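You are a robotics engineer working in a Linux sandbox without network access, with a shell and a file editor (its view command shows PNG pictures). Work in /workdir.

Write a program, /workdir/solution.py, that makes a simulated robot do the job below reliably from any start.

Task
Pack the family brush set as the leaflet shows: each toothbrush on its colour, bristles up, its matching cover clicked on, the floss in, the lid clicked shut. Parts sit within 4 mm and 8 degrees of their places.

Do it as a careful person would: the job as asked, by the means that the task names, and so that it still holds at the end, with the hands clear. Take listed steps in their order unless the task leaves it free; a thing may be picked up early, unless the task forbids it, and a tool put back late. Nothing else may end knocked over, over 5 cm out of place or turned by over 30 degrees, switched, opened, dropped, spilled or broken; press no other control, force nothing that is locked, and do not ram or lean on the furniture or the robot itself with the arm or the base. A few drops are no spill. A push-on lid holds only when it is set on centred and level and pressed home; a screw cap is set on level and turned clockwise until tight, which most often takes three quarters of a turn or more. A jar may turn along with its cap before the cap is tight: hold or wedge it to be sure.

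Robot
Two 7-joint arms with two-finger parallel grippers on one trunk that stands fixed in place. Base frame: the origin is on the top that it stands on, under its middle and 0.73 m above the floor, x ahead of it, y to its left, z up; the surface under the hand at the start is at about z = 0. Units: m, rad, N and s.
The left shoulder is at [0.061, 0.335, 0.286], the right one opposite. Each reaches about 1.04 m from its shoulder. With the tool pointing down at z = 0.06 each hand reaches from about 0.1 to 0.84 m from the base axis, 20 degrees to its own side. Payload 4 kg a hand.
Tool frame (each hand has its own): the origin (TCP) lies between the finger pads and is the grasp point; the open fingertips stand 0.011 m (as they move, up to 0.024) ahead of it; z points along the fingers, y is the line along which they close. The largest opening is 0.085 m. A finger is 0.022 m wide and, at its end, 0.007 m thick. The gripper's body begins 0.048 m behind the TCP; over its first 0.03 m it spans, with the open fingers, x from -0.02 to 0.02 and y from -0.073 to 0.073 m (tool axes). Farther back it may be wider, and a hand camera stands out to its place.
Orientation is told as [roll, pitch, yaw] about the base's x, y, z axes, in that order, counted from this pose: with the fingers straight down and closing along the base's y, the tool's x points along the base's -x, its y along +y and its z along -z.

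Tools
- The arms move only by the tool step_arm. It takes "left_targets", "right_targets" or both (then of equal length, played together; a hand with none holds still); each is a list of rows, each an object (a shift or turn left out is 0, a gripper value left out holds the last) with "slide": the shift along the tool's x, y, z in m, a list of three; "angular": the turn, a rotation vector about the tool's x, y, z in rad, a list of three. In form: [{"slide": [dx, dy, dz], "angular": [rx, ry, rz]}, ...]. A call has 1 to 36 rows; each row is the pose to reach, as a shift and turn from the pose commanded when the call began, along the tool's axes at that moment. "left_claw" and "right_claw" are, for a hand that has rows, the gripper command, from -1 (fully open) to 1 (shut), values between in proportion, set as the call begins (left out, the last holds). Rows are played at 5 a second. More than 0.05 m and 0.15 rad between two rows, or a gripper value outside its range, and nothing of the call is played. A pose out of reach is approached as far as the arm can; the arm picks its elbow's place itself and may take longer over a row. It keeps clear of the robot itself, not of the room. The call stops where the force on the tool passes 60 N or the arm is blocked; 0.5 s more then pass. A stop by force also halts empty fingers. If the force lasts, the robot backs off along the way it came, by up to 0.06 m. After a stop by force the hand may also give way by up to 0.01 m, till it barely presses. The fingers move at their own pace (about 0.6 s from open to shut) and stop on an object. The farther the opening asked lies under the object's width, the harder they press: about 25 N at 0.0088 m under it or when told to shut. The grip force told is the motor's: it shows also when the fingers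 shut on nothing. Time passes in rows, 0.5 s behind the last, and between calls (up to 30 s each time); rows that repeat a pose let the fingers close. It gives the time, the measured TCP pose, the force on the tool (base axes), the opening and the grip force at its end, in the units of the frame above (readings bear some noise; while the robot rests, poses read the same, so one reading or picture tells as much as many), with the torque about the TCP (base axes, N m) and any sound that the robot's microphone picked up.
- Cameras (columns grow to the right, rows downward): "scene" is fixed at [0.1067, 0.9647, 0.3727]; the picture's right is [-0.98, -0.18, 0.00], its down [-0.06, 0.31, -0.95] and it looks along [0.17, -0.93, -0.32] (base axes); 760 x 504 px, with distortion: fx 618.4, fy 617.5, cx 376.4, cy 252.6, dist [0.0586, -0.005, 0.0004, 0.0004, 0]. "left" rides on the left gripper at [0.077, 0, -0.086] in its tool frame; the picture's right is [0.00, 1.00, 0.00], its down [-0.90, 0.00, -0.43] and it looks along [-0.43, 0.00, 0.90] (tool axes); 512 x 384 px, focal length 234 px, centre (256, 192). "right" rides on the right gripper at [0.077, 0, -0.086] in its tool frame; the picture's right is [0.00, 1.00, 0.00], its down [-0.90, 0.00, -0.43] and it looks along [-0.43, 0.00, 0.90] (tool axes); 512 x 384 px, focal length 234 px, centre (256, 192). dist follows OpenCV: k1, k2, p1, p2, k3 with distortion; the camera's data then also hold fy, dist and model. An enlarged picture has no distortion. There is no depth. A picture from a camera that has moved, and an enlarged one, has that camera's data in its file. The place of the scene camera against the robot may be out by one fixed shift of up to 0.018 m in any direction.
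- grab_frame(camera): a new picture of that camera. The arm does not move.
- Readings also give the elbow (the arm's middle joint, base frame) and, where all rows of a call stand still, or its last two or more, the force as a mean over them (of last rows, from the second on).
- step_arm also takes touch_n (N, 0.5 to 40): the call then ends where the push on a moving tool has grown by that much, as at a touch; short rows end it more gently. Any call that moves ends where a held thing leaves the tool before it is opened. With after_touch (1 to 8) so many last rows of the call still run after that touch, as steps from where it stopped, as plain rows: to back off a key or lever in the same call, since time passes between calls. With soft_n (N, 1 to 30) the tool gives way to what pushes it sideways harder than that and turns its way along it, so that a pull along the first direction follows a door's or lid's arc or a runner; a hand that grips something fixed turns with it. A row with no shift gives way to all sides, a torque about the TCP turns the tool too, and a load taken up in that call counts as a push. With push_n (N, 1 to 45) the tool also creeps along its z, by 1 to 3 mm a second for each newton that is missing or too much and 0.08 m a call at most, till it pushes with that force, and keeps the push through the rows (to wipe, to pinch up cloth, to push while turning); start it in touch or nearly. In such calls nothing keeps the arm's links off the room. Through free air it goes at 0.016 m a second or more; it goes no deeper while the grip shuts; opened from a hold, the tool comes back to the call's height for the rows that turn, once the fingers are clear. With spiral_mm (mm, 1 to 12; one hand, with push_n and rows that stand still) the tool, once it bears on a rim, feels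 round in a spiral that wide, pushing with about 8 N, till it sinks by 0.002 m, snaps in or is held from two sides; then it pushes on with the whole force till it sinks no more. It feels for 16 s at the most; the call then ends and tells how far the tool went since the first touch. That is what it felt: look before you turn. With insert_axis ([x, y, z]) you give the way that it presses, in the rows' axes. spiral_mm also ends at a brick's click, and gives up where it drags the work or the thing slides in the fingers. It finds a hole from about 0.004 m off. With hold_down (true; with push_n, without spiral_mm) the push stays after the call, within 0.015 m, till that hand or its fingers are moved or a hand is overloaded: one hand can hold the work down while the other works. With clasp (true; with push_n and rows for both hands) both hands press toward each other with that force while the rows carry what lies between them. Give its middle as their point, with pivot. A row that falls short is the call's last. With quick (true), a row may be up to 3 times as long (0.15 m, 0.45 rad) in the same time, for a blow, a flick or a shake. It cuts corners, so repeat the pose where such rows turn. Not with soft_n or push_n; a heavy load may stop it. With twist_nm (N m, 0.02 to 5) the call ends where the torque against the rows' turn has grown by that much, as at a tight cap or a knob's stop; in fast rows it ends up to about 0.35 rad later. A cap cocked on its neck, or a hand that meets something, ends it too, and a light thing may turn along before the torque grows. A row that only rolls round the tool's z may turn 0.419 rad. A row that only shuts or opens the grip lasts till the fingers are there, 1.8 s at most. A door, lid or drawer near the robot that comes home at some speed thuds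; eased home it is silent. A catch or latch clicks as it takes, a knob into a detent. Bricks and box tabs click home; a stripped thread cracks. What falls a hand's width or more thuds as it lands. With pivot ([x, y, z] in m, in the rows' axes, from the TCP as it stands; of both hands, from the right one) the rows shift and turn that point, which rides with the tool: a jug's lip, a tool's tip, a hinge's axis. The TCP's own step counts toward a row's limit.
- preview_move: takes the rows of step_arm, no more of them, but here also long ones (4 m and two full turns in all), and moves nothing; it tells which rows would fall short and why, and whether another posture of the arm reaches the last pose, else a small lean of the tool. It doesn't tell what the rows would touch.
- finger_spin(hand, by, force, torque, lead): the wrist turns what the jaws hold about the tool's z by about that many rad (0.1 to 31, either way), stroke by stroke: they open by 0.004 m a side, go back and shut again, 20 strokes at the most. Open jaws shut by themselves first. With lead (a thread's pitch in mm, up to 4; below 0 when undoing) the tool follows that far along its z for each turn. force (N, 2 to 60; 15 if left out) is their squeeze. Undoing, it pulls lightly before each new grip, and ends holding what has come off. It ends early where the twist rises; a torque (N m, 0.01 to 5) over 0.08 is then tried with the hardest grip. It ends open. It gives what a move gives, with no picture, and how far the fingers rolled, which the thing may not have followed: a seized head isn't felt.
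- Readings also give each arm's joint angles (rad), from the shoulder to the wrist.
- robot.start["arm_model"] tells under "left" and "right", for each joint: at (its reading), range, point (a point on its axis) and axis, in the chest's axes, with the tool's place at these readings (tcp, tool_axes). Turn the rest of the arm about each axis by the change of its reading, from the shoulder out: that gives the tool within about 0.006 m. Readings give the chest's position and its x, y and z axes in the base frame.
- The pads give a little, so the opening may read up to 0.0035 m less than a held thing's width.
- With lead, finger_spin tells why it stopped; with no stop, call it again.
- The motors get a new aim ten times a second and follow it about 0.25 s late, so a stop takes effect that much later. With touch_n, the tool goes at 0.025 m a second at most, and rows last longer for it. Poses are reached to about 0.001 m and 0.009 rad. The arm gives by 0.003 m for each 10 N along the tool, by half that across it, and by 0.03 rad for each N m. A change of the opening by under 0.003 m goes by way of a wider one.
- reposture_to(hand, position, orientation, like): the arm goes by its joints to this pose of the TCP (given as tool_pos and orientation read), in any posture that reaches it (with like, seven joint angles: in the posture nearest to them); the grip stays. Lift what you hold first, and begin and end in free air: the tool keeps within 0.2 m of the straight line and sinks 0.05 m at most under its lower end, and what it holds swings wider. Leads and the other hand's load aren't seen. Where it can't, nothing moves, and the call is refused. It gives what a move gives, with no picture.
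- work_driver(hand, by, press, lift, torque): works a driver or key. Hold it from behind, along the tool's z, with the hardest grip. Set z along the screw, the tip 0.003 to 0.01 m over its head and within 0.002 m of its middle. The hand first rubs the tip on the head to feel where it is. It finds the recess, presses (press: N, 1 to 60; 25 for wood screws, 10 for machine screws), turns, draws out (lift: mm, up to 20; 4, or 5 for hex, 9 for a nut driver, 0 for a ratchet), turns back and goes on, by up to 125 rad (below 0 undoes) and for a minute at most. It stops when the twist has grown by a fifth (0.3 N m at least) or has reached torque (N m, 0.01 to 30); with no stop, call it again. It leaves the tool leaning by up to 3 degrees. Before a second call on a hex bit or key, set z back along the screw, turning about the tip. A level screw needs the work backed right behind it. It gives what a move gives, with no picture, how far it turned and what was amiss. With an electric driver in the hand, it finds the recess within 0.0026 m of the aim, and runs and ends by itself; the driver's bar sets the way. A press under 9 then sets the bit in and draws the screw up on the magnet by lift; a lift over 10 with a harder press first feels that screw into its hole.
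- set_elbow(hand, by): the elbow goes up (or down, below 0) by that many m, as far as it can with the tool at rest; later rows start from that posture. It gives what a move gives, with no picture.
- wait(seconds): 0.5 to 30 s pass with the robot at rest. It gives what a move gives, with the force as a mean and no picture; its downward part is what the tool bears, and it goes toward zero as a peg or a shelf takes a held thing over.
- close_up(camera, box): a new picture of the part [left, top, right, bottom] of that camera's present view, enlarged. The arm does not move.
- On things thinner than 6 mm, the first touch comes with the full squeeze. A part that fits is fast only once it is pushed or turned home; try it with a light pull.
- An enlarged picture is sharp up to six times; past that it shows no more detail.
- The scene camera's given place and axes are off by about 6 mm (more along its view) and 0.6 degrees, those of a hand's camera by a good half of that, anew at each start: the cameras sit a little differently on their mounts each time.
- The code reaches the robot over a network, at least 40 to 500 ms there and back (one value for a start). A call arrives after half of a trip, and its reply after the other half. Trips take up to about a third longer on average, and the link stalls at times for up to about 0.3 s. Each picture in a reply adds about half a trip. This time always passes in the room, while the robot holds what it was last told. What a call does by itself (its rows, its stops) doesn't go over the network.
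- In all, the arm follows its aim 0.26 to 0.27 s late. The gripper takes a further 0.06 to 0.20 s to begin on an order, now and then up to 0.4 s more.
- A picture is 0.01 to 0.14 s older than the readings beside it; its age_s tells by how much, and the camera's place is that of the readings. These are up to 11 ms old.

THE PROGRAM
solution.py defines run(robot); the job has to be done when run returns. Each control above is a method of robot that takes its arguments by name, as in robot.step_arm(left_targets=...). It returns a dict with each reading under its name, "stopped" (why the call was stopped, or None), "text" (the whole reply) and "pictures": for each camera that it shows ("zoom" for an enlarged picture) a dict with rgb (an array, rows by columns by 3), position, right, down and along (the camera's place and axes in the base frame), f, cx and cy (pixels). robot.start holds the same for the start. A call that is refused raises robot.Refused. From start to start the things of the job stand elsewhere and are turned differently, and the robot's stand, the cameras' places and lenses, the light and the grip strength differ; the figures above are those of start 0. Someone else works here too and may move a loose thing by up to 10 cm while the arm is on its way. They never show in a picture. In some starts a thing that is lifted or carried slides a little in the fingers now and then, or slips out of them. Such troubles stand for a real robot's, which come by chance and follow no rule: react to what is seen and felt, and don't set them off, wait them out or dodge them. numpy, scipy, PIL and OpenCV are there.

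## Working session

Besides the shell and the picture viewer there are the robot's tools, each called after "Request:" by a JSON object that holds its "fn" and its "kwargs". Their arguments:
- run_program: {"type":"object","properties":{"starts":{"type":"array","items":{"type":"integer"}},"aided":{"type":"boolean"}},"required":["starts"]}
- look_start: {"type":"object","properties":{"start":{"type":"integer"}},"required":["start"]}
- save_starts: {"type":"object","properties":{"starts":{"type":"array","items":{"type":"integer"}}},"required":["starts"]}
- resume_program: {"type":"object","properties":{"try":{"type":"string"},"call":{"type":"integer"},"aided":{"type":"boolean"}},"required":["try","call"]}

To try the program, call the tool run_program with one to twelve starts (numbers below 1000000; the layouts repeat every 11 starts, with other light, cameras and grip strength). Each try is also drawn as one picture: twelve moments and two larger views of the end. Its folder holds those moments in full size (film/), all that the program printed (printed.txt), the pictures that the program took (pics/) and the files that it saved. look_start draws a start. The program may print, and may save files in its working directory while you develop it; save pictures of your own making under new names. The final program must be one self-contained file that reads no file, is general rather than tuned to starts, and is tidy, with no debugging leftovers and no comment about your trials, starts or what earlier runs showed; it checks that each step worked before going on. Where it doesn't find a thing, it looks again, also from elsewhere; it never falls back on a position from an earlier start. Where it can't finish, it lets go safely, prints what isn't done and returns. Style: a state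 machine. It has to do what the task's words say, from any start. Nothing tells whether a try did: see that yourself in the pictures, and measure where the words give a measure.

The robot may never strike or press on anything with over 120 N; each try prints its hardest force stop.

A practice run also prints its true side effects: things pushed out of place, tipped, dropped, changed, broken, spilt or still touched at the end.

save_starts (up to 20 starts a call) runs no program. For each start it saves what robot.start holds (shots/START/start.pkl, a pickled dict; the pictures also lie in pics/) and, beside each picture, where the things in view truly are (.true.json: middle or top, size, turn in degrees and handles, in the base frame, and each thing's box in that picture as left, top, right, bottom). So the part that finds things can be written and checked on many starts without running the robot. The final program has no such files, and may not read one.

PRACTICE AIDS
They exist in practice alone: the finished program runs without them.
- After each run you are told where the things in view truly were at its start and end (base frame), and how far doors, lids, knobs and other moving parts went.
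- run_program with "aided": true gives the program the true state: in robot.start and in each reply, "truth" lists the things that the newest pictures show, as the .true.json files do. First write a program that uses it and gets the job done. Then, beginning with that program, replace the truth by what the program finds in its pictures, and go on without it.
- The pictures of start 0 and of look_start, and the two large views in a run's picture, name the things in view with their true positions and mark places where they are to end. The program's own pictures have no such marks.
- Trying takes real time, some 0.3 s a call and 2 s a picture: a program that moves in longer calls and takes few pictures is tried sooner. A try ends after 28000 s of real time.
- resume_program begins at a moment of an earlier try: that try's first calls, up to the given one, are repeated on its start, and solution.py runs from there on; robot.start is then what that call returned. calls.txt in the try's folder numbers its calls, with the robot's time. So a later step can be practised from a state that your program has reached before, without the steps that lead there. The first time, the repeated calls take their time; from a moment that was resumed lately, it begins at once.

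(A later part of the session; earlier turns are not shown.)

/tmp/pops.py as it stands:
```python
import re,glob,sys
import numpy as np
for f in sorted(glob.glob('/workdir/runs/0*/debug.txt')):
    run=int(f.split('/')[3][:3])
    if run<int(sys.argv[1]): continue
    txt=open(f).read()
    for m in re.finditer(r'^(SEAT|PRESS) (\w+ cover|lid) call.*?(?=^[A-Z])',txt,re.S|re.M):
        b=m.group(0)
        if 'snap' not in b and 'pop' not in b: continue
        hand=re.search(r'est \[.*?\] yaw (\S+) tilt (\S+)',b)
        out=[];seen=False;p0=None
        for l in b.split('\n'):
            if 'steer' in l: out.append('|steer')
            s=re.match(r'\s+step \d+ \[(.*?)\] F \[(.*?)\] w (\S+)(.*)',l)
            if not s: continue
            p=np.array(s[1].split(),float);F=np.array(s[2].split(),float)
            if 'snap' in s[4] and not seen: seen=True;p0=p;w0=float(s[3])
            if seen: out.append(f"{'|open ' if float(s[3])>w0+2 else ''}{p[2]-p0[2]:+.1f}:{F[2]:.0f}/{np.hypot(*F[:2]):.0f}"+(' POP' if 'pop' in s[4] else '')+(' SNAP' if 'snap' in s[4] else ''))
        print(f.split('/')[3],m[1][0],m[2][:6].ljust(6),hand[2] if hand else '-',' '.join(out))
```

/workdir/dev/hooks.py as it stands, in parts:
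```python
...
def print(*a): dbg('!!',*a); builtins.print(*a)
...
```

Request:
{"fn": "run_program", "kwargs": {"starts": [3300,3301,3302,3303,3304,3305,3306,3307,3308,3309,3310,3311]}}

```text
start 3300: the program ran to its end; ended at 827 s after 644 calls; force stops 0; side effects: none; picture: runs/039_start3300/film.png
truly, at the start (base frame, m): blue toothbrush middle [0.265, 0.429, 0.026], turned -90.0 degrees; pink toothbrush middle [0.365, 0.429, 0.026], turned -90.0 degrees; green toothbrush middle [0.215, 0.429, 0.026], turned -90.0 degrees; orange toothbrush middle [0.315, 0.429, 0.026], turned -90.0 degrees; floss dispenser middle [0.433, 0.367, 0.019], turned -70.0 degrees; pink head cover middle [0.456, 0.17, 0.015], turned 127.0 degrees; green head cover middle [0.417, 0.235, 0.017], turned 87.0 degrees; orange head cover middle [0.164, 0.023, 0.015], turned 177.0 degrees; brush case lid middle [0.345, -0.161, 0.032], turned 28.0 degrees; brush set leaflet middle [0.606, 0.216, 0.133], turned -87.0 degrees; brush set board middle [0.31, 0.17, 0.012], turned -90.0 degrees; brush case middle [0.275, 0.17, 0.019], turned -90.0 degrees
truly, at the end (base frame, m): blue toothbrush middle [0.337, 0.169, 0.026], turned -90.0 degrees; pink toothbrush middle [0.308, 0.171, 0.026], turned -90.0 degrees; green toothbrush middle [0.278, 0.169, 0.026], turned -90.0 degrees; orange toothbrush middle [0.247, 0.169, 0.026], turned -90.0 degrees; floss dispenser middle [0.213, 0.17, 0.023], turned -90.0 degrees; blue head cover middle [0.337, 0.092, 0.028], turned 90.0 degrees; pink head cover middle [0.308, 0.095, 0.028], turned -90.0 degrees; green head cover middle [0.278, 0.092, 0.028], turned 90.0 degrees; orange head cover middle [0.247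, 0.092, 0.028], turned 90.0 degrees; brush case lid middle [0.275, 0.17, 0.036], turned -90.0 degrees; slip printer middle [0.425, 0.94, 0.064], turned -90.0 degrees
The set is packed and the lid has clicked shut.

start 3301: the program ran to its end; ended at 712 s after 632 calls; force stops 0; side effects: none; picture: runs/039_start3301/film.png
truly, at the start (base frame, m): blue toothbrush middle [0.265, 0.429, 0.026], turned -90.0 degrees; pink toothbrush middle [0.365, 0.429, 0.026], turned -90.0 degrees; green toothbrush middle [0.215, 0.429, 0.026], turned -90.0 degrees; orange toothbrush middle [0.315, 0.429, 0.026], turned -90.0 degrees; blue head cover middle [0.42, 0.084, 0.017], turned 29.0 degrees; pink head cover middle [0.455, 0.171, 0.015], turned 133.0 degrees; green head cover middle [0.281, 0.304, 0.017], turned -176.0 degrees; orange head cover middle [0.428, 0.422, 0.017], turned 103.0 degrees; brush case lid middle [0.331, -0.159, 0.032], turned 30.0 degrees; brush set leaflet middle [0.603, 0.283, 0.133], turned -88.0 degrees; brush set board middle [0.31, 0.17, 0.012], turned -90.0 degrees; brush case middle [0.275, 0.17, 0.019], turned -90.0 degrees; slip printer middle [0.425, 0.94, 0.064], turned -90.0 degrees; blue plug middle [0.258, 0.872, 0.006], turned -90.0 degrees
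truly, at the end (base frame, m): blue toothbrush middle [0.338, 0.168, 0.026], turned -90.0 degrees; pink toothbrush middle [0.308, 0.168, 0.026], turned -90.0 degrees; green toothbrush middle [0.279, 0.168, 0.026], turned -90.0 degrees; orange toothbrush middle [0.248, 0.17, 0.026], turned -90.0 degrees; floss dispenser middle [0.215, 0.169, 0.023], turned -90.0 degrees; blue head cover middle [0.338, 0.092, 0.028], turned 91.0 degrees; pink head cover middle [0.308, 0.091, 0.028], turned -90.0 degrees; green head cover middle [0.279, 0.092, 0.028], turned -89.0 degrees; orange head cover middle [0.247, 0.093, 0.028], turned -90.0 degrees; brush case lid middle [0.275, 0.169, 0.036], turned 90.0 degrees; blue plug middle [0.258, 0.872, 0.006], turned -90.0 degrees; slip printer middle [0.425, 0.94, 0.064], turned -90.0 degrees
The set is packed and the lid has clicked shut.

start 3302: the program ran to its end; ended at 950 s after 619 calls; force stops 0; side effects: none; picture: runs/039_start3302/film.png
truly, at the start (base frame, m): blue toothbrush middle [0.265, 0.229, 0.026], turned -90.0 degrees; pink toothbrush middle [0.365, 0.229, 0.026], turned -90.0 degrees; green toothbrush middle [0.215, 0.229, 0.026], turned -90.0 degrees; orange toothbrush middle [0.315, 0.229, 0.026], turned -90.0 degrees; floss dispenser middle [0.47, 0.226, 0.015], turned 39.0 degrees; blue head cover middle [0.154, -0.023, 0.007], turned 69.0 degrees; pink head cover middle [0.128, 0.198, 0.007], turned 133.0 degrees; green head cover middle [0.456, 0.048, 0.015], turned -33.0 degrees; orange head cover middle [0.447, -0.151, 0.017], turned 132.0 degrees; brush case lid middle [0.359, -0.33, 0.032], turned 94.0 degrees; slip printer middle [0.425, 0.74, 0.064], turned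 -90.0 degrees; brush set board middle [0.31, -0.03, 0.012], turned -90.0 degrees; brush case middle [0.275, -0.03, 0.019], turned -90.0 degrees; brush set leaflet middle [0.612, -0.035, 0.133], turned -92.0 degrees
truly, at the end (base frame, m): blue toothbrush middle [0.338, -0.031, 0.026], turned -90.0 degrees; pink toothbrush middle [0.308, -0.031, 0.026], turned -90.0 degrees; green toothbrush middle [0.278, -0.033, 0.026], turned -90.0 degrees; orange toothbrush middle [0.248, -0.032, 0.026], turned -90.0 degrees; floss dispenser middle [0.214, -0.031, 0.023], turned -90.0 degrees; blue head cover middle [0.338, -0.108, 0.028], turned -90.0 degrees; pink head cover middle [0.309, -0.108, 0.028], turned 90.0 degrees; green head cover middle [0.278, -0.109, 0.028], turned 89.0 degrees; orange head cover middle [0.248, -0.109, 0.028], turned -91.0 degrees; brush case lid middle [0.276, -0.031, 0.036], turned -90.0 degrees; slip printer middle [0.425, 0.74, 0.064], turned -90.0 degrees
The set is packed and the lid has clicked shut.

start 3303: the program ran to its end; ended at 917 s after 680 calls; force stops 0; side effects: none; picture: runs/039_start3303/film.png
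truly, at the start (base frame, m): blue toothbrush middle [0.265, 0.229, 0.026], turned -90.0 degrees; pink toothbrush middle [0.365, 0.229, 0.026], turned -90.0 degrees; green toothbrush middle [0.215, 0.229, 0.026], turned -90.0 degrees; orange toothbrush middle [0.315, 0.229, 0.026], turned -90.0 degrees; floss dispenser middle [0.145, 0.145, 0.014], turned 147.0 degrees; blue head cover middle [0.455, -0.054, 0.015], turned -135.0 degrees; pink head cover middle [0.386, -0.226, 0.017], turned 69.0 degrees; green head cover middle [0.465, -0.226, 0.01], turned 110.0 degrees; orange head cover middle [0.466, 0.198, 0.01], turned 102.0 degrees; brush case lid middle [0.248, -0.38, 0.03], turned -164.0 degrees; brush set board middle [0.31, -0.03, 0.012], turned -90.0 degrees; brush case middle [0.275, -0.03, 0.019], turned -90.0 degrees; brush set leaflet middle [0.603, 0.039, 0.133], turned -94.0 degrees; slip printer middle [0.425, 0.74, 0.064], turned -90.0 degrees
truly, at the end (base frame, m): blue toothbrush middle [0.339, -0.031, 0.026], turned -90.0 degrees; pink toothbrush middle [0.308, -0.029, 0.026], turned -90.0 degrees; green toothbrush middle [0.278, -0.03, 0.026], turned -90.0 degrees; orange toothbrush middle [0.248, -0.029, 0.026], turned -90.0 degrees; floss dispenser middle [0.214, -0.029, 0.023], turned -90.0 degrees; blue head cover middle [0.339, -0.108, 0.028], turned -90.0 degrees; pink head cover middle [0.308, -0.106, 0.028], turned 90.0 degrees; green head cover middle [0.278, -0.107, 0.028], turned 90.0 degrees; orange head cover middle [0.248, -0.106, 0.028], turned -90.0 degrees; brush case lid middle [0.275, -0.029, 0.036], turned -90.0 degrees
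The set is packed and the lid has clicked shut.

start 3304: the program ran to its end; ended at 907 s after 617 calls; force stops 0; side effects: none; picture: runs/039_start3304/film.png
truly, at the start (base frame, m): blue toothbrush middle [0.265, 0.329, 0.026], turned -90.0 degrees; pink toothbrush middle [0.365, 0.329, 0.026], turned -90.0 degrees; green toothbrush middle [0.215, 0.329, 0.026], turned -90.0 degrees; orange toothbrush middle [0.315, 0.329, 0.026], turned -90.0 degrees; floss dispenser middle [0.413, 0.322, 0.019], turned -21.0 degrees; pink head cover middle [0.41, 0.134, 0.017], turned -144.0 degrees; green head cover middle [0.399, -0.046, 0.017], turned -47.0 degrees; orange head cover middle [0.428, 0.073, 0.017], turned -22.0 degrees; brush case lid middle [0.331, -0.205, 0.032], turned 104.0 degrees; brush set leaflet middle [0.606, 0.052, 0.133], turned -91.0 degrees; brush case middle [0.275, 0.07, 0.019], turned -90.0 degrees; brush set board middle [0.31, 0.07, 0.012], turned -90.0 degrees; slip printer middle [0.425, 0.84, 0.064], turned -90.0 degrees; blue plug middle [0.258, 0.772, 0.006], turned -90.0 degrees
truly, at the end (base frame, m): blue toothbrush middle [0.339, 0.068, 0.026], turned -90.0 degrees; pink toothbrush middle [0.308, 0.07, 0.026], turned -90.0 degrees; green toothbrush middle [0.278, 0.069, 0.026], turned -90.0 degrees; orange toothbrush middle [0.248, 0.068, 0.026], turned -89.0 degrees; floss dispenser middle [0.214, 0.07, 0.023], turned -90.0 degrees; blue head cover middle [0.339, -0.008, 0.028], turned 90.0 degrees; pink head cover middle [0.308, -0.006, 0.028], turned 89.0 degrees; green head cover middle [0.278, -0.008, 0.028], turned -90.0 degrees; orange head cover middle [0.249, -0.009, 0.028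], turned -90.0 degrees; brush case lid middle [0.275, 0.07, 0.036], turned 90.0 degrees; blue plug middle [0.258, 0.772, 0.006], turned -90.0 degrees; slip printer middle [0.425, 0.84, 0.064], turned -90.0 degrees
The set is packed and the lid has clicked shut.

start 3305: the program ran to its end; ended at 844 s after 651 calls; force stops 0; side effects: none; picture: runs/039_start3305/film.png
truly, at the start (base frame, m): blue toothbrush middle [0.265, 0.329, 0.026], turned -90.0 degrees; pink toothbrush middle [0.365, 0.329, 0.026], turned -90.0 degrees; green toothbrush middle [0.215, 0.329, 0.026], turned -90.0 degrees; orange toothbrush middle [0.315, 0.329, 0.026], turned -90.0 degrees; floss dispenser middle [0.161, 0.242, 0.017], turned -150.0 degrees; blue head cover middle [0.187, -0.12, 0.017], turned 5.0 degrees; pink head cover middle [0.181, 0.354, 0.017], turned -69.0 degrees; green head cover middle [0.334, 0.209, 0.017], turned -13.0 degrees; orange head cover middle [0.466, 0.192, 0.011], turned -65.0 degrees; brush case lid middle [0.36, -0.22, 0.032], turned -85.0 degrees; brush set leaflet middle [0.61, 0.059, 0.133], turned -90.0 degrees; brush set board middle [0.31, 0.07, 0.012], turned -90.0 degrees; brush case middle [0.275, 0.07, 0.019], turned -90.0 degrees; slip printer middle [0.425, 0.84, 0.064], turned -90.0 degrees; blue plug middle [0.258, 0.772, 0.006], turned -90.0 degrees
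truly, at the end (base frame, m): blue toothbrush middle [0.338, 0.071, 0.026], turned -90.0 degrees; pink toothbrush middle [0.308, 0.07, 0.026], turned -90.0 degrees; green toothbrush middle [0.279, 0.069, 0.026], turned -90.0 degrees; orange toothbrush middle [0.249, 0.071, 0.026], turned -90.0 degrees; floss dispenser middle [0.215, 0.07, 0.023], turned -90.0 degrees; blue head cover middle [0.338, -0.006, 0.028], turned -90.0 degrees; pink head cover middle [0.309, -0.007, 0.028], turned 90.0 degrees; green head cover middle [0.279, -0.008, 0.028], turned -90.0 degrees; orange head cover middle [0.249, -0.006, 0.028], turned 90.0 degrees; brush case lid middle [0.276, 0.069, 0.036], turned 90.0 degrees; blue plug middle [0.258, 0.772, 0.006], turned -90.0 degrees; slip printer middle [0.425, 0.84, 0.064], turned -90.0 degrees
The set is packed and the lid has clicked shut.

start 3306: the program ran to its end; ended at 742 s after 612 calls; force stops 0; side effects: none; picture: runs/039_start3306/film.png
truly, at the start (base frame, m): blue toothbrush middle [0.265, 0.229, 0.026], turned -90.0 degrees; pink toothbrush middle [0.365, 0.229, 0.026], turned -90.0 degrees; green toothbrush middle [0.215, 0.229, 0.026], turned -90.0 degrees; orange toothbrush middle [0.315, 0.229, 0.026], turned -90.0 degrees; floss dispenser middle [0.416, 0.274, 0.019], turned 133.0 degrees; blue head cover middle [0.462, 0.006, 0.01], turned -82.0 degrees; pink head cover middle [0.136, 0.041, 0.007], turned 64.0 degrees; green head cover middle [0.33, -0.168, 0.017], turned -31.0 degrees; orange head cover middle [0.144, -0.112, 0.007], turned -50.0 degrees; brush case lid middle [0.337, -0.358, 0.032], turned 66.0 degrees; brush set leaflet middle [0.591, -0.004, 0.133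], turned -89.0 degrees; brush set board middle [0.31, -0.03, 0.012], turned -90.0 degrees; brush case middle [0.275, -0.03, 0.019], turned -90.0 degrees; slip printer middle [0.425, 0.74, 0.064], turned -90.0 degrees; blue plug middle [0.258, 0.672, 0.006], turned -90.0 degrees
truly, at the end (base frame, m): blue toothbrush middle [0.339, -0.032, 0.026], turned -90.0 degrees; pink toothbrush middle [0.309, -0.032, 0.026], turned -90.0 degrees; green toothbrush middle [0.279, -0.029, 0.026], turned -90.0 degrees; orange toothbrush middle [0.249, -0.032, 0.026], turned -90.0 degrees; floss dispenser middle [0.214, -0.031, 0.023], turned -90.0 degrees; blue head cover middle [0.338, -0.109, 0.028], turned 90.0 degrees; pink head cover middle [0.309, -0.108, 0.028], turned -90.0 degrees; green head cover middle [0.279, -0.106, 0.028], turned 91.0 degrees; orange head cover middle [0.249, -0.109, 0.028], turned 90.0 degrees; brush case lid middle [0.276, -0.031, 0.036], turned -90.0 degrees; blue plug middle [0.258, 0.672, 0.006], turned -90.0 degrees; slip printer middle [0.425, 0.74, 0.064], turned -90.0 degrees
The set is packed and the lid has clicked shut.

start 3307: the program ran to its end; ended at 1028 s after 799 calls; force stops 0; side effects: none; picture: runs/039_start3307/film.png
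truly, at the start (base frame, m): blue toothbrush middle [0.215, 0.379, 0.026], turned -90.0 degrees; pink toothbrush middle [0.315, 0.379, 0.026], turned -90.0 degrees; green toothbrush middle [0.165, 0.379, 0.026], turned -90.0 degrees; orange toothbrush middle [0.265, 0.379, 0.026], turned -90.0 degrees; floss dispenser middle [0.382, 0.339, 0.019], turned -115.0 degrees; blue head cover middle [0.411, 0.175, 0.013], turned 35.0 degrees; pink head cover middle [0.359, -0.025, 0.017], turned 151.0 degrees; green head cover middle [0.414, 0.127, 0.011], turned -44.0 degrees; orange head cover middle [0.372, 0.456, 0.017], turned -44.0 degrees; brush case lid middle [0.193, -0.116, 0.032], turned -169.0 degrees; brush set leaflet middle [0.557, 0.148, 0.133], turned -87.0 degrees; brush set board middle [0.26, 0.12, 0.012], turned -90.0 degrees; brush case middle [0.225, 0.12, 0.019], turned -90.0 degrees
truly, at the end (base frame, m): blue toothbrush middle [0.288, 0.118, 0.026], turned -90.0 degrees; pink toothbrush middle [0.259, 0.119, 0.026], turned -90.0 degrees; green toothbrush middle [0.229, 0.119, 0.026], turned -90.0 degrees; orange toothbrush middle [0.199, 0.119, 0.026], turned -90.0 degrees; floss dispenser middle [0.165, 0.119, 0.023], turned -90.0 degrees; blue head cover middle [0.289, 0.042, 0.028], turned -91.0 degrees; pink head cover middle [0.258, 0.043, 0.028], turned -90.0 degrees; green head cover middle [0.229, 0.042, 0.028], turned 90.0 degrees; orange head cover middle [0.198, 0.042, 0.028], turned 91.0 degrees; brush case lid middle [0.226, 0.119, 0.036], turned 90.0 degrees; blue plug middle [0.208, 0.822, 0.006], turned -90.0 degrees; slip printer middle [0.375, 0.89, 0.064], turned -90.0 degrees
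Could not find a part and measure how it lies (green brush): the right arm has no free way
Could not set it down, to take it anew (green cover): stopped in row 22 (left hand): the held thing left the tool; the commanded pose is now the measured one
The set is packed and the lid has clicked shut.

start 3308: the program ran to its end; ended at 777 s after 603 calls; force stops 0; side effects: none; picture: runs/039_start3308/film.png
truly, at the start (base frame, m): blue toothbrush middle [0.265, 0.329, 0.026], turned -90.0 degrees; pink toothbrush middle [0.365, 0.329, 0.026], turned -90.0 degrees; green toothbrush middle [0.215, 0.329, 0.026], turned -90.0 degrees; orange toothbrush middle [0.315, 0.329, 0.026], turned -90.0 degrees; floss dispenser middle [0.461, 0.148, 0.016], turned -103.0 degrees; blue head cover middle [0.412, 0.31, 0.017], turned -88.0 degrees; pink head cover middle [0.418, 0.415, 0.017], turned -43.0 degrees; green head cover middle [0.456, -0.058, 0.015], turned 45.0 degrees; orange head cover middle [0.439, -0.141, 0.017], turned -4.0 degrees; brush case lid middle [0.244, -0.273, 0.031], turned 80.0 degrees; brush set board middle [0.31, 0.07, 0.012], turned -90.0 degrees; brush case middle [0.275, 0.07, 0.019], turned -90.0 degrees; brush set leaflet middle [0.61, 0.146, 0.133], turned -90.0 degrees; slip printer middle [0.425, 0.84, 0.064], turned -90.0 degrees; blue plug middle [0.258, 0.772, 0.006], turned -90.0 degrees
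truly, at the end (base frame, m): blue toothbrush middle [0.338, 0.07, 0.026], turned -90.0 degrees; pink toothbrush middle [0.308, 0.07, 0.026], turned -90.0 degrees; green toothbrush middle [0.278, 0.071, 0.026], turned -90.0 degrees; orange toothbrush middle [0.248, 0.07, 0.026], turned -90.0 degrees; floss dispenser middle [0.214, 0.07, 0.023], turned -90.0 degrees; blue head cover middle [0.338, -0.007, 0.028], turned 91.0 degrees; pink head cover middle [0.309, -0.006, 0.028], turned 90.0 degrees; green head cover middle [0.278, -0.006, 0.028], turned 90.0 degrees; orange head cover middle [0.248, -0.007, 0.028], turned -90.0 degrees; brush case lid middle [0.275, 0.071, 0.036], turned 90.0 degrees
The set is packed and the lid has clicked shut.

start 3309: the program ran to its end; ended at 891 s after 683 calls; force stops 0; side effects: none; picture: runs/039_start3309/film.png
truly, at the start (base frame, m): blue toothbrush middle [0.265, 0.429, 0.026], turned -90.0 degrees; pink toothbrush middle [0.365, 0.429, 0.026], turned -90.0 degrees; green toothbrush middle [0.215, 0.429, 0.026], turned -90.0 degrees; orange toothbrush middle [0.315, 0.429, 0.026], turned -90.0 degrees; blue head cover middle [0.389, 0.308, 0.017], turned 94.0 degrees; pink head cover middle [0.435, 0.349, 0.017], turned 7.0 degrees; green head cover middle [0.398, -0.014, 0.017], turned -116.0 degrees; orange head cover middle [0.418, -0.081, 0.017], turned 27.0 degrees; brush case lid middle [0.241, -0.113, 0.032], turned -15.0 degrees; brush set board middle [0.31, 0.17, 0.012], turned -90.0 degrees; brush case middle [0.275, 0.17, 0.019], turned -90.0 degrees; brush set leaflet middle [0.598, 0.207, 0.133], turned -95.0 degrees
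truly, at the end (base frame, m): blue toothbrush middle [0.339, 0.169, 0.026], turned -90.0 degrees; pink toothbrush middle [0.309, 0.168, 0.026], turned -90.0 degrees; green toothbrush middle [0.279, 0.168, 0.026], turned -90.0 degrees; orange toothbrush middle [0.249, 0.169, 0.026], turned -90.0 degrees; floss dispenser middle [0.214, 0.169, 0.023], turned -90.0 degrees; blue head cover middle [0.339, 0.092, 0.028], turned -89.0 degrees; pink head cover middle [0.309, 0.091, 0.028], turned -89.0 degrees; green head cover middle [0.279, 0.092, 0.028], turned -90.0 degrees; orange head cover middle [0.249, 0.092, 0.028], turned -90.0 degrees; brush case lid middle [0.276, 0.169, 0.036], turned 90.0 degrees
Could not put it in its place and press it home (orange cover): stopped in row 14 (left hand): the held thing left the tool; the commanded pose is now the measured one
The set is packed and the lid has clicked shut.

start 3310: the program ran to its end; ended at 865 s after 692 calls; force stops 0; side effects: none; picture: runs/039_start3310/film.png
truly, at the start (base frame, m): blue toothbrush middle [0.265, 0.429, 0.026], turned -90.0 degrees; pink toothbrush middle [0.365, 0.429, 0.026], turned -90.0 degrees; green toothbrush middle [0.215, 0.429, 0.026], turned -90.0 degrees; orange toothbrush middle [0.315, 0.429, 0.026], turned -90.0 degrees; floss dispenser middle [0.172, 0.471, 0.019], turned 107.0 degrees; blue head cover middle [0.229, -0.144, 0.017], turned 131.0 degrees; pink head cover middle [0.465, 0.446, 0.011], turned -60.0 degrees; green head cover middle [0.435, 0.388, 0.017], turned -12.0 degrees; orange head cover middle [0.302, 0.038, 0.017], turned -13.0 degrees; brush case lid middle [0.358, -0.119, 0.032], turned -89.0 degrees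; brush case middle [0.275, 0.17, 0.019], turned -90.0 degrees; brush set board middle [0.31, 0.17, 0.012], turned -90.0 degrees; brush set leaflet middle [0.613, 0.217, 0.133], turned -90.0 degrees; slip printer middle [0.425, 0.94, 0.064], turned -90.0 degrees; blue plug middle [0.258, 0.872, 0.006], turned -90.0 degrees
truly, at the end (base frame, m): blue toothbrush middle [0.339, 0.171, 0.026], turned -90.0 degrees; pink toothbrush middle [0.309, 0.172, 0.026], turned -91.0 degrees; green toothbrush middle [0.278, 0.169, 0.026], turned -90.0 degrees; orange toothbrush middle [0.249, 0.171, 0.026], turned -90.0 degrees; floss dispenser middle [0.215, 0.17, 0.023], turned -90.0 degrees; blue head cover middle [0.339, 0.094, 0.028], turned 90.0 degrees; pink head cover middle [0.308, 0.095, 0.028], turned -90.0 degrees; green head cover middle [0.278, 0.093, 0.028], turned -91.0 degrees; orange head cover middle [0.248, 0.094, 0.028], turned -90.0 degrees; brush case lid middle [0.276, 0.171, 0.036], turned 90.0 degrees
Could not put it in its place and press it home (orange brush): stopped in row 8 (left hand): the held thing left the tool; the commanded pose is now the measured one
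The set is packed and the lid has clicked shut.

start 3311: the program ran to its end; ended at 812 s after 757 calls; force stops 0; side effects: none; picture: runs/039_start3311/film.png
truly, at the start (base frame, m): blue toothbrush middle [0.265, 0.429, 0.026], turned -90.0 degrees; pink toothbrush middle [0.365, 0.429, 0.026], turned -90.0 degrees; green toothbrush middle [0.215, 0.429, 0.026], turned -90.0 degrees; orange toothbrush middle [0.315, 0.429, 0.026], turned -90.0 degrees; floss dispenser middle [0.433, 0.367, 0.019], turned -70.0 degrees; blue head cover middle [0.149, 0.122, 0.01], turned 140.0 degrees; pink head cover middle [0.456, 0.17, 0.015], turned 127.0 degrees; green head cover middle [0.417, 0.235, 0.017], turned 87.0 degrees; orange head cover middle [0.164, 0.023, 0.015], turned 177.0 degrees; brush case lid middle [0.345, -0.161, 0.032], turned 28.0 degrees; brush case middle [0.275, 0.17, 0.019], turned -90.0 degrees; brush set board middle [0.31, 0.17, 0.012], turned -90.0 degrees; brush set leaflet middle [0.606, 0.216, 0.133], turned -87.0 degrees
truly, at the end (base frame, m): blue toothbrush middle [0.338, 0.171, 0.026], turned -90.0 degrees; pink toothbrush middle [0.308, 0.171, 0.026], turned -90.0 degrees; green toothbrush middle [0.278, 0.17, 0.026], turned -90.0 degrees; orange toothbrush middle [0.248, 0.173, 0.026], turned -90.0 degrees; floss dispenser middle [0.214, 0.17, 0.023], turned -90.0 degrees; blue head cover middle [0.338, 0.094, 0.028], turned 89.0 degrees; pink head cover middle [0.308, 0.094, 0.028], turned -90.0 degrees; green head cover middle [0.278, 0.094, 0.029], turned 89.0 degrees; orange head cover middle [0.248, 0.096, 0.028], turned -90.0 degrees; brush case lid middle [0.275, 0.171, 0.036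], turned 90.0 degrees; blue plug middle [0.258, 0.872, 0.006], turned -90.0 degrees
Could not take it (orange cover): it is no longer where it was
The set is packed and the lid has clicked shut.
```

```bash
cd /workdir; grep -n "calibrated" runs/039_start3311/debug.txt; awk '/^PICK orange cover/{f=1} f{print}' runs/039_start3311/debug.txt | cut -c1-170 | head -190; python3 /tmp/pops.py 39 | grep POP; python3 /tmp/along.py 039
```

```text
4:  calibrated right 6 [-3.1  1.  -1.9] [ 6.9 -0.4 -0.4] [275.3 170.    0. ] yaw -0.0 tilt 0.0 0.974
5:  calibrated left 7 [-1.9  0.5  8.3] [-2.6 -5.8 -6.6] [276.  169.4   0.3] yaw -0.1 tilt 0.0 0.978
PICK orange cover call 341 t 379
   pick orange cover pics [67] [-0.5 -8.3  0.5] rot [-0.1 -0.  -0.1] share 0.03/107  bias [-0.8 -0.1 -0. ]
!! Could not take it (orange cover): it is no longer where it was
RECOVER orange cover call 344 t 384
      step 345 [166.3  20.5  77.9] F [ 0.1 -0.3 -0.2] w 39.2  
SEARCH orange cover call 346 t 388
   examine orange cover pics [68, 69, 70] [164.1  19.2  17.2] yaw -4.2 tilt 87.1 share 0.01/300 
   examine orange cover pics [73, 74, 75] [126.5 -68.4   6.3] yaw 38.1 tilt 0.0 share 0.85/341 
SEARCH blue cover call 373 t 403
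   examine blue cover pics [76, 77, 78] [150.  121.5   9.4] yaw -40.0 tilt 89.8 share 0.95/302 
   plan left cost 0.0 grip [ 0.   0.  25.1] z [0.0, 0.0, -1.0] x [-0.0, -1.0, 0.0] w 36 open 52 SEAT (2 calls)
PICK orange cover call 385 t 410
   pick orange cover pics [79] [-0.2  0.3 -0. ] rot [0.  0.  0.1] share 1.00/112  bias [ 1.  -0.1 -0.4]
      step feel [125.4 -67.7  31. ]
      step 391 [126.6 -68.2  30.9] F [ 0.  -0.5  0.2] w 52.2  
      step steer [125.4 -67.7  31. ]
      step 392 [125.8 -67.7  31.2] F [-0.3 -0.3  0.4] w 52.2  
      step 393 [125.8 -67.8  31.3] F [-0.1 -0.5  0.4] w 36.0  
SEAT orange cover call 394 t 424
   look_at_brush orange brush pics [80] [-0.4  0.9  0. ] rot [-0.   0.   0.1] share 0.94/158 
   in hand: chosen [-0.  -0.2 -0.1] rot [-0. -0.  0.] ['1.00', '1.00', '1.00', '1.00'] slid [-0.  -0.2 -0. ] rot [-0.4 -0.   0. ] pic 81 est [224.2  92.   56.5] yaw 90.0 
      step feel [248.2  92.7  53.4]
      step 402 [247.9  93.6  54.3] F [ 0.2 -0.8 -0.6] w 36.0  
      step 403 [248.   93.7  53.7] F [-0.2  0.3  0.9] w 36.0  
      step 404 [248.2  93.5  53.5] F [0.2 1.1 5.7] w 36.0  
      step 405 [248.4  93.3  53.3] F [0.9 0.6 9.3] w 36.0  
      step 406 [248.6  93.5  52.3] F [ 1.  -0.9  8.5] w 36.0  snap
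      step 407 [248.6  93.7  52.6] F [ 0.  -0.1  0.6] w 36.0  
      step steer [248.4  93.1  52.6]
      step 408 [248.4  93.7  51.3] F [ 0.1  0.3 -0.2] w 40.4  
VERIFY orange cover call 409 t 440
   unwind left [1.829, 0.105, 0.866, 2.335, 0.049, 0.855, -2.388] [-1.054, 0.229, 0.07, 1.553, -0.014, 1.363, 0.026] 10
   verify covered orange brush pics [82, 83, 84] seat[ 1.   0.5 -0.1] rot [-0.   0.   0.7] share 0.90/410 
   plan left cost 0.0 grip [ 0.   0.  25.1] z [0.0, 0.0, -1.0] x [-0.0, -1.0, 0.0] w 36 open 52 SEAT (2 calls)
PICK green cover call 425 t 462
   pick green cover pics [85] [-0.2  0.2 -0. ] rot [ 0.  -0.   0.2] share 1.00/112  bias [ 0.4  0.5 -0.4]
      step feel [417.1 234.8  41. ]
      step 431 [417.4 236.   41.2] F [-0.6 -0.4 -0.3] w 51.9  
      step steer [417.1 234.8  41. ]
      step 432 [417.6 234.6  40.9] F [ 1.  -0.7 -0.1] w 51.9  
      step 433 [417.5 234.5  40.7] F [ 0.3  0.1 -0.9] w 36.0  
SEAT green cover call 434 t 474
   look_at_brush green brush pics [86] [-0.1  0.6  0. ] rot [-0.  0.  0.] share 0.89/164 
   in hand: chosen [ 0.   0.2 -0. ] rot [-0. -0.  0.] ['1.00', '0.96', '0.97', '0.96'] slid [ 0.   0.5 -0.4] rot [ 0.4 -0.  -0. ] pic 87 est [253.9  89.8  58.1] yaw 90.1 
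      step feel [278.   92.8  52.5]
      step 442 [279.6  92.8  53. ] F [-0.9 -0.2  2.3] w 36.0  
      step 443 [279.6  92.6  53. ] F [0.5 0.8 3.3] w 36.0  
      step 444 [279.6  92.4  52.8] F [-0.1  0.2  5.6] w 36.0  
      step 445 [279.2  92.3  51.6] F [-0.8  1.   9.8] w 36.0  snap
      step 446 [278.5  93.   53.1] F [-0.7 -0.4  1.1] w 36.0  pop
      step 447 [278.3  93.1  51.9] F [0.8 0.8 0. ] w 40.3  snap
VERIFY green cover call 448 t 490
   verify covered green brush pics [88, 89, 90] seat[-0.3  0.9 -0.3] rot [-0.   0.   0.5] share 0.94/435 
PRESS covered orange brush call 458 t 496
   plan left cost 0.0 grip [-76.6   0.   32.1] z [0.0, 0.0, -1.0] x [-1.0, 0.0, 0.0] w 0 open 0 to [248.7 168.8  25.8] yaw 89.9 tilt 0.0 (2 calls)
      step feel [249.4  91.4  58.2]
      step 466 [249.4  91.6  58.4] F [ 0.6 -0.9  3.4] w 0.0  
      step 467 [249.2  91.6  58.3] F [0.6 0.1 5.8] w 0.0  
      step 468 [249.5  91.4  58.1] F [-0.6  0.8  8.3] w 0.0  
      step 469 [249.6  91.5  57.8] F [ 0.7  0.7 12.8] w 0.0  
      step 470 [249.6  91.3  57.7] F [ 0.7  0.3 17.7] w 0.0  
      step 471 [249.6  91.2  57.7] F [-0.7  1.4 17.7] w 0.0  
      step 472 [249.5  90.7  57.8] F [-0.1  2.1 22.9] w 0.0  
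      step 473 [248.7  92.9  58.7] F [ 0.2  0.3 -0.7] w 0.0  
VERIFY covered orange brush call 474 t 516
   verify covered orange brush pics [91, 92, 93] seat[ 1.9  1.  -0.4] rot [-0.   0.   0.5] share 0.95/383 
SEARCH covered orange brush call 486 t 525
   examine covered orange brush pics [94, 95, 96] seat[2.1 1.  0.2] rot [-0.   0.   0.5] share 0.93/441 
   plan left cost 0.9 grip [-0.  -5.5 20.4] z [0.0, 0.26, -0.97] x [-0.0, -0.97, -0.26] w 36 open 52 to [370.9   9.3  17.3] yaw 0.0 tilt 0.0 (2 calls)
PICK pink cover call 498 t 531
   pick pink cover pics [97] [-0.1 -0.  -0.1] rot [-0. -0.  0.] share 1.00/113  bias [-0.2 -1.  -0.4]
      step feel [461.  167.1  34.1]
      step 504 [462.3 167.5  34.9] F [ 0.1 -0.7 -0.7] w 51.9  
      step steer [461.  167.1  34.1]
      step 505 [459.6 167.9  33.8] F [0.5 0.2 0.5] w 51.9  
      step 506 [461.4 167.1  34.3] F [-0.4  0.6 -0.7] w 51.9  
      step 507 [461.5 167.1  34.4] F [-0.2 -0.6  0.8] w 36.0  
SET_ASIDE pink cover call 508 t 547
      step feel [369.8   4.1  37.7]
      step 511 [370.9   2.8  36.8] F [-0.5  0.1  1.9] w 36.0  
      step 512 [370.9   2.9  36.7] F [-0.4  0.6 -0.8] w 40.2  
SEARCH pink cover call 513 t 555
   examine pink cover pics [98, 99, 100] [371.6   7.2  16.2] yaw -0.2 tilt 0.0 share 0.99/336 
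   plan left cost 0.0 grip [ 0.   0.  25.1] z [0.0, 0.0, -1.0] x [-0.0, -1.0, 0.0] w 36 open 52 SEAT (2 calls)
PICK pink cover call 525 t 560
   pick pink cover pics [101] [0.1 0.2 0. ] rot [-0.  0.  0.] share 1.00/111  bias [ 0.4 -0.8 -0.4]
      step feel [370.9   7.8  41. ]
      step 531 [369.8   9.1  41.9] F [-0.2 -0.3  0.2] w 52.3  
      step steer [370.9   7.8  41. ]
      step 532 [371.4   7.8  40.7] F [ 0.  -0.5  0.7] w 52.3  
      step 533 [371.4   7.8  40.7] F [-1.3 -0.2 -0.2] w 35.7  
SEAT pink cover call 534 t 572
   look_at_brush pink brush pics [102] [-0.6  0.6  0. ] rot [0.  0.  0.1] share 0.86/162 
   in hand: chosen [ 0. -0.  0.] rot [-0. -0.  0.] ['1.00', '0.99', '1.00', '1.00'] slid [ 0.  -0.2  0.2] rot [ 0.6 -0.   0. ] pic 103 est [283.5  90.5  56.7] yaw 89.8 ti
      step feel [306.9  92.   52.5]
      step 542 [306.9  91.7  52.9] F [-0.3  0.4  1.7] w 35.7  
      step 543 [306.9  91.8  52.8] F [ 0.3 -0.4  4.5] w 35.7  
      step 544 [306.9  91.8  52.6] F [-1.   0.   7.2] w 35.7  
      step 545 [306.9  91.7  52.5] F [-0.2  0.  10.1] w 35.7  
      step 546 [306.6  92.   51.8] F [-1.1  0.2 10.2] w 35.7  snap
      step 547 [306.5  92.1  52. ] F [ 0.3 -1.8  2.1] w 35.7  
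      step steer [307.7  93.1  52. ]
      step 548 [307.5  93.1  51.7] F [-1.  -1.1  2.6] w 35.7  
      step 549 [307.6  93.1  50.8] F [0.1 0.6 0.5] w 39.5  
VERIFY pink cover call 550 t 590
   verify covered pink brush pics [104, 105, 106] seat[0.7 0.1 0.3] rot [-0.  -0.   0.1] share 0.91/436 
   verify covered orange brush pics [104, 105, 106] seat[ 2.   0.9 -0.2] rot [-0.  -0.   0.5] share 0.89/420 
SEARCH covered orange brush call 561 t 598
   examine covered orange brush pics [107, 108, 109] seat[2.1 0.9 1.1] rot [ 0.  -0.   0.5] share 0.89/437 
   plan left cost 3.6 grip [ 5.8 21.7 -0. ] z [-0.26, -0.97, 0.0] x [0.97, -0.26, 0.0] w 14 open 24 to [370.9   9.3  20. ] yaw 30.0 tilt 90.0 (2 calls)
PICK blue cover call 573 t 604
   pick blue cover pics [110] [-0.  -0.   0.1] rot [0.  0.2 0. ] share 0.93/89  bias [ 0.5 -0.1  0.2]
      step feel [154.  118.   31.3]
      step 579 [154.2 118.7  31.6] F [-2.4 -0.4  0.4] w 22.7  
      step steer [154.  118.   31.3]
      step 580 [155.2 118.2  31.5] F [ 1.1 -0.2  0.6] w 13.3  
SET_ASIDE blue cover call 581 t 625
      step feel [376.3  12.3  42.2]
      step 584 [374.1  11.6  41.4] F [-0.3 -0.3  3.3] w 13.3  
      step 585 [374.1  11.8  41.1] F [-0.3 -0.2  0.4] w 17.1  
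SEARCH blue cover call 586 t 634
   examine blue cover pics [111, 112, 113] [368.6   8.1  19.1] yaw -150.1 tilt 89.4 share 0.94/301 
   plan left cost 2.5 grip [  0.  -18.3  10.6] z [-0.0, 0.87, -0.5] x [-0.0, 0.5, 0.87] w 36 open 52 to [370.9   9.3  20.9] yaw 120.0 tilt 28.0 (2 calls)
PICK blue cover call 598 t 640
   pick blue cover pics [114] [ 0.2  0.  -1. ] rot [ 0.  -0.5  0. ] share 1.00/113  bias [ 0.4 -0.2 -0.8]
      step feel [372.7   0.5  36.9]
      step 604 [372.7   0.2  35.6] F [-0.1  0.5  0.9] w 52.0  
      step steer [372.7   0.5  36.9]
      step 605 [372.5   0.7  36.6] F [-0.7 -1.   0.3] w 52.0  
      step 606 [372.5   0.6  36.6] F [ 0.8 -1.1  0.6] w 36.0  
SET_ASIDE blue cover call 607 t 653
      step feel [380.2  14.9  37.6]
      step 610 [380.3  15.3  37.8] F [-0.1 -0.6  0.1] w 36.0  
      step 611 [380.8  15.1  38. ] F [-0.6 -0.2 -0.7] w 40.5  
SEARCH blue cover call 612 t 662
   examine blue cover pics [115, 116, 117] [376.2  11.3  16.1] yaw 119.9 tilt 0.0 share 0.83/349 
   plan left cost 0.0 grip [ 0.   0.  25.1] z [0.0, 0.0, -1.0] x [-0.0, -1.0, 0.0] w 36 open 52 SEAT (2 calls)
PICK blue cover call 625 t 670
   pick blue cover pics [118] [ 0.1  0.3 -0. ] rot [ 0.  0. -0.] share 1.00/111  bias [-0.1  0.7  0. ]
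      step feel [375.6  11.8  41.2]
      step 632 [376.5  11.6  41.1] F [0.5 0.9 0.1] w 52.4  
      step steer [375.6  11.8  41.2]
      step 633 [376.6  11.5  41.2] F [-0.8  0.2  0.2] w 35.7  
SEAT blue cover call 634 t 685
   look_at_brush blue brush pics [119] [-0.4  0.5  0. ] rot [-0.   0.   0.1] share 0.83/160 
   in hand: chosen [0.  0.3 0.1] rot [-0. -0.  0.] ['1.00', '1.00', '1.00', '0.99'] slid [ 0.   0.5 -0.2] rot [-0.7 -0.   0. ] pic 120 est [313.2  91.7  56.1] yaw 90.1 ti
      step feel [339.2  92.3  53. ]
      step 643 [339.   93.1  53.7] F [0.2 0.5 1. ] w 35.7  
      step 644 [339.   93.1  53.6] F [0.8 0.2 2.8] w 35.7  
      step 645 [339.2  92.8  53.3] F [0.  1.  7.2] w 35.7  
      step 646 [339.4  92.6  53. ] F [-1.6  1.3 10. ] w 35.7  
      step 647 [339.6  92.4  52.2] F [0.1 0.6 8.6] w 35.7  snap
      step 648 [339.3  92.6  52.4] F [ 0.8 -1.4  2. ] w 35.7  
      step steer [339.3  93.   52.4]
      step 649 [338.4  93.3  51.1] F [0.3 0.4 0.3] w 40.6  
VERIFY blue cover call 650 t 702
   verify covered blue brush pics [121, 122, 123] seat[0.6 0.8 0.2] rot [-0.  -0.   0.4] share 0.95/457 
   verify covered orange brush pics [121, 122, 123] seat[ 2.   0.8 -0. ] rot [-0.  -0.   0.5] share 0.89/422 
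SEARCH covered orange brush call 660 t 709
   examine covered orange brush pics [124, 125, 126] seat[1.8 0.9 0.3] rot [-0.  -0.   0.5] share 0.90/426 
   plan left cost 1.6 grip [-0.   3.1 22.9] z [0.0, -0.15, -0.99] x [-0.0, 0.99, -0.15] w 48 open 64 SEAT (2 calls)
PICK floss call 672 t 715
   pick floss pics [127] [ 0.1 -0.1 -0. ] rot [ 0.  -0.   0.2] share 0.96/189  bias [ 0.1  0.6 -0.1]
      step feel [436.4 368.   41.6]
      step 678 [437.3 367.4  41.6] F [ 0.5  0.3 -0.5] w 64.5  
      step steer [436.5 368.   41.6]
      step 679 [437.  367.7  41.4] F [-0.4 -0.9  0.3] w 48.2  
SEAT floss call 680 t 728
   in hand: chosen [-0.1 -0.9 -3.3] rot [ 0.8 -0.   0. ] ['0.63', '0.91', '0.92', '0.89'] slid [-0.1 -0.9 -3.3] rot [ 0.8 -0.   0. ] pic 128 est [212.2 170.9  48.5] yaw -
      step feel [218.2 170.   49.2]
      step 687 [218.  168.3  49.8] F [-0.5  0.2 -0.6] w 48.2  
      step 688 [218.  168.5  48.2] F [ 0.7 -0.5 -0.1] w 48.2  
      step 689 [218.4 168.4  47.9] F [-0.8  1.8  2.3] w 48.2  
      step 690 [218.5 168.4  47.8] F [-1.8  1.   5.8] w 48.2  
      step 691 [218.4 168.4  47.7] F [ 1.   2.2 10.2] w 48.2  
      step 692 [218.8 168.4  47.6] F [0.2 0.4 1.2] w 48.2  
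      step 693 [217.9 169.2  47.7] F [ 0.6 -0.1  0.5] w 51.9  
VERIFY floss call 694 t 744
   verify floss pics [129, 130, 131] seat[1.2 0.5 0.3] rot [0.  0.  0.1] share 0.90/240 
SEARCH covered orange brush call 704 t 750
   examine covered orange brush pics [132, 133, 134] seat[1.8 0.8 0.6] rot [-0.  -0.   0.5] share 0.89/429 
   plan left cost 0.2 grip [-2.4  0.  19.9] z [0.1, 0.0, -1.0] x [-1.0, 0.0, -0.1] w 16 open 32 SEAT (2 calls)
PICK lid call 716 t 757
   pick lid pics [135] [ 0.1 -0.1 -0. ] rot [0. 0. 0.] share 0.98/127  bias [-1.  -0.8  0.1]
      step feel [ 342.3 -162.5   66. ]
      step 723 [ 343.7 -161.6   65.4] F [-0.7  0.5 -0.2] w 31.6  
      step steer [ 342.3 -162.5   66. ]
      step 724 [ 341.5 -162.6   66.7] F [ 0.5  0.  -0.2] w 32.0  
      step 725 [ 341.6 -162.6   66.6] F [ 0.7 -0.5 -0.5] w 16.0  
SEAT lid call 726 t 775
039_start3311 S green  0.3 +0.0:10/1 SNAP +1.5:1/1 POP |open +0.3:0/1 SNAP
47
rms [0.86 0.9  0.51 0.7  0.83 0.92 0.83] mean [-0.17 -0.11 -0.08  0.07  0.05  0.68  0.68]
brush before resid 1.13 mean 0.22 corr 0.08
after ease resid 1.14 mean 0.16 corr 0.13
after steer resid 0.71 mean 0.13 corr 0.52
after open resid 0.61 mean -0.02 corr 0.69
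arm 0 15 -0.27 0.4
arm 1 32 0.31 0.75
[[ 0.8  0.3  0.3  0.2  2.1  0.   1. ]
 [-0.3  0.   0.1  0.7  1.8  1.   1. ]
 [-1.5 -1.4 -0.4  1.3  1.8  1.   1. ]
 [-0.9 -1.6 -0.2  0.4 -1.6  1.   1. ]
 [ 0.8  0.8  0.8  1.3  1.6  0.   1. ]
 [-1.4 -0.3 -0.3 -1.9 -1.5  0.   0. ]
 [-0.8 -0.4 -0.4 -0.5 -1.2  1.   1. ]
 [-0.6  0.8  0.8  0.6  1.1  0.   0. ]
 [-0.4 -1.4 -1.  -0.6 -1.   1.   1. ]
 [-0.4  0.6  0.6  0.6  1.   0.   1. ]
 [-0.5  0.3 -0.7 -0.8 -0.8  1.   0. ]
 [ 0.6  0.8  0.6  0.7  0.8  1.   1. ]
 [ 1.3  1.8 -0.9 -0.9 -0.8  1.   1. ]
 [ 1.8  1.   1.   1.8  0.8  0.   1. ]]
```

```bash
cd /workdir; python3 - <<'EOF'
import glob,re,pickle
for f in sorted(glob.glob('/workdir/runs/0[23]*/debug.txt')):
    txt=open(f).read(); ev=[]
    for m in re.finditer(r'^(SEAT|PRESS|PICK|SET_ASIDE) ((?:covered )?\w+ (?:cover|brush)) call (\d+).*?(?=^[A-Z])',txt,re.S|re.M):
        s=re.findall(r'snap|pop',m[0])
        if 'cover' in m[2] and (s or 'covered' in m[2]): ev.append((m[1],m[2],s,m[3]))
    if any(e[2][-2:]==['pop','snap'] for e in ev): print(f.split('/')[3],' | '.join(f"{a} {b} {'-'.join(s)}" for a,b,s,c in ev))
EOF
grep -h "heard\|snap\|pop" runs/039_start3311/calls.txt | head
```

```text
028_start23 SEAT orange cover snap | SEAT green cover snap-pop-snap | SEAT pink cover snap-pop-snap | SEAT blue cover snap
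028_start29 SEAT orange cover snap | SEAT green cover snap | SEAT pink cover snap | SEAT blue cover snap-pop-snap
028_start30 SEAT orange cover snap | SEAT green cover snap | SEAT pink cover snap-pop-snap | SEAT blue cover snap-pop
029_start26 SEAT orange cover snap | SEAT green cover snap | SEAT pink cover snap-pop-snap | SEAT blue cover snap
030_start36 SEAT orange cover snap | SEAT green cover snap-pop | SEAT pink cover snap-pop-snap | SEAT blue cover snap-pop
030_start40 SEAT orange cover snap | SEAT green cover snap | SEAT pink cover snap-pop-snap | SEAT blue cover snap-pop-snap
031_start9 PRESS orange cover snap | SEAT green cover snap-pop-snap | SEAT pink cover snap | SET_ASIDE pink cover pop | PRESS pink cover snap | PRESS blue cover snap
032_start5 SEAT orange cover snap | SEAT green cover snap-pop-snap | PRESS covered orange brush  | SEAT pink cover snap | SEAT blue cover snap
033_start108 SEAT orange cover snap | SEAT green cover snap | SEAT pink cover snap-pop-snap | PRESS covered orange brush  | PRESS covered green brush  | SEAT blue cover snap
035_start84 SEAT orange cover snap-pop-snap | SEAT green cover snap | SEAT pink cover snap | SEAT blue cover snap
036_start57 SEAT orange cover snap | SEAT green cover snap | SEAT pink cover snap-pop-snap | PRESS covered orange brush  | PICK covered orange brush  | SEAT covered orange brush  | PRESS covered green brush  | SEAT blue cover snap
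036_start59 SEAT orange cover snap | SEAT green cover snap | SEAT pink cover snap-pop-snap | PRESS covered orange brush  | PRESS covered green brush  | PICK covered green brush  | SEAT covered green brush  | SEAT blue cover snap
039_start3311 SEAT orange cover snap | SEAT green cover snap-pop-snap | PRESS covered orange brush  | SEAT pink cover snap | SEAT blue cover snap
```

```bash
cd /workdir; sed -n '440,452p' runs/039_start3311/calls.txt | cut -c1-200; cat > solution.py <<'EOF'
def run(robot):
    def show(tag, r):
        print(tag, r.get("left_tool_pos"), r.get("left_wrist_force"), r.get("left_grip_width"), r.get("heard"))
        for t in r.get("truth") or []:
            if "green" in t["name"]: print("    ", t["name"], t["centre"], t["tilt"], t["foot_top_z"])
    show("start", robot.start)
    show("pic", robot.grab_frame(camera="left"))
    row = lambda z: [{"slide": [0, 0, z], "angular": [0, 0, 0]}]
    show("shut", robot.step_arm(left_targets=row(0), left_claw=1))
    show("lift", robot.step_arm(left_targets=[row(-0.002 * k)[0] for k in range(1, 9)]))
    show("pic", robot.grab_frame(camera="left"))
EOF
```

```text
440 479.8 s step_arm
441 480.6 s step_arm
442 483.0 s step_arm
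443 483.9 s step_arm
444 484.9 s step_arm
445 485.9 s step_arm
446 486.9 s step_arm
447 487.9 s step_arm
448 489.5 s step_arm
449 489.6 s preview_move
450 489.7 s preview_move
451 492.9 s step_arm
452 493.0 s close_up
```

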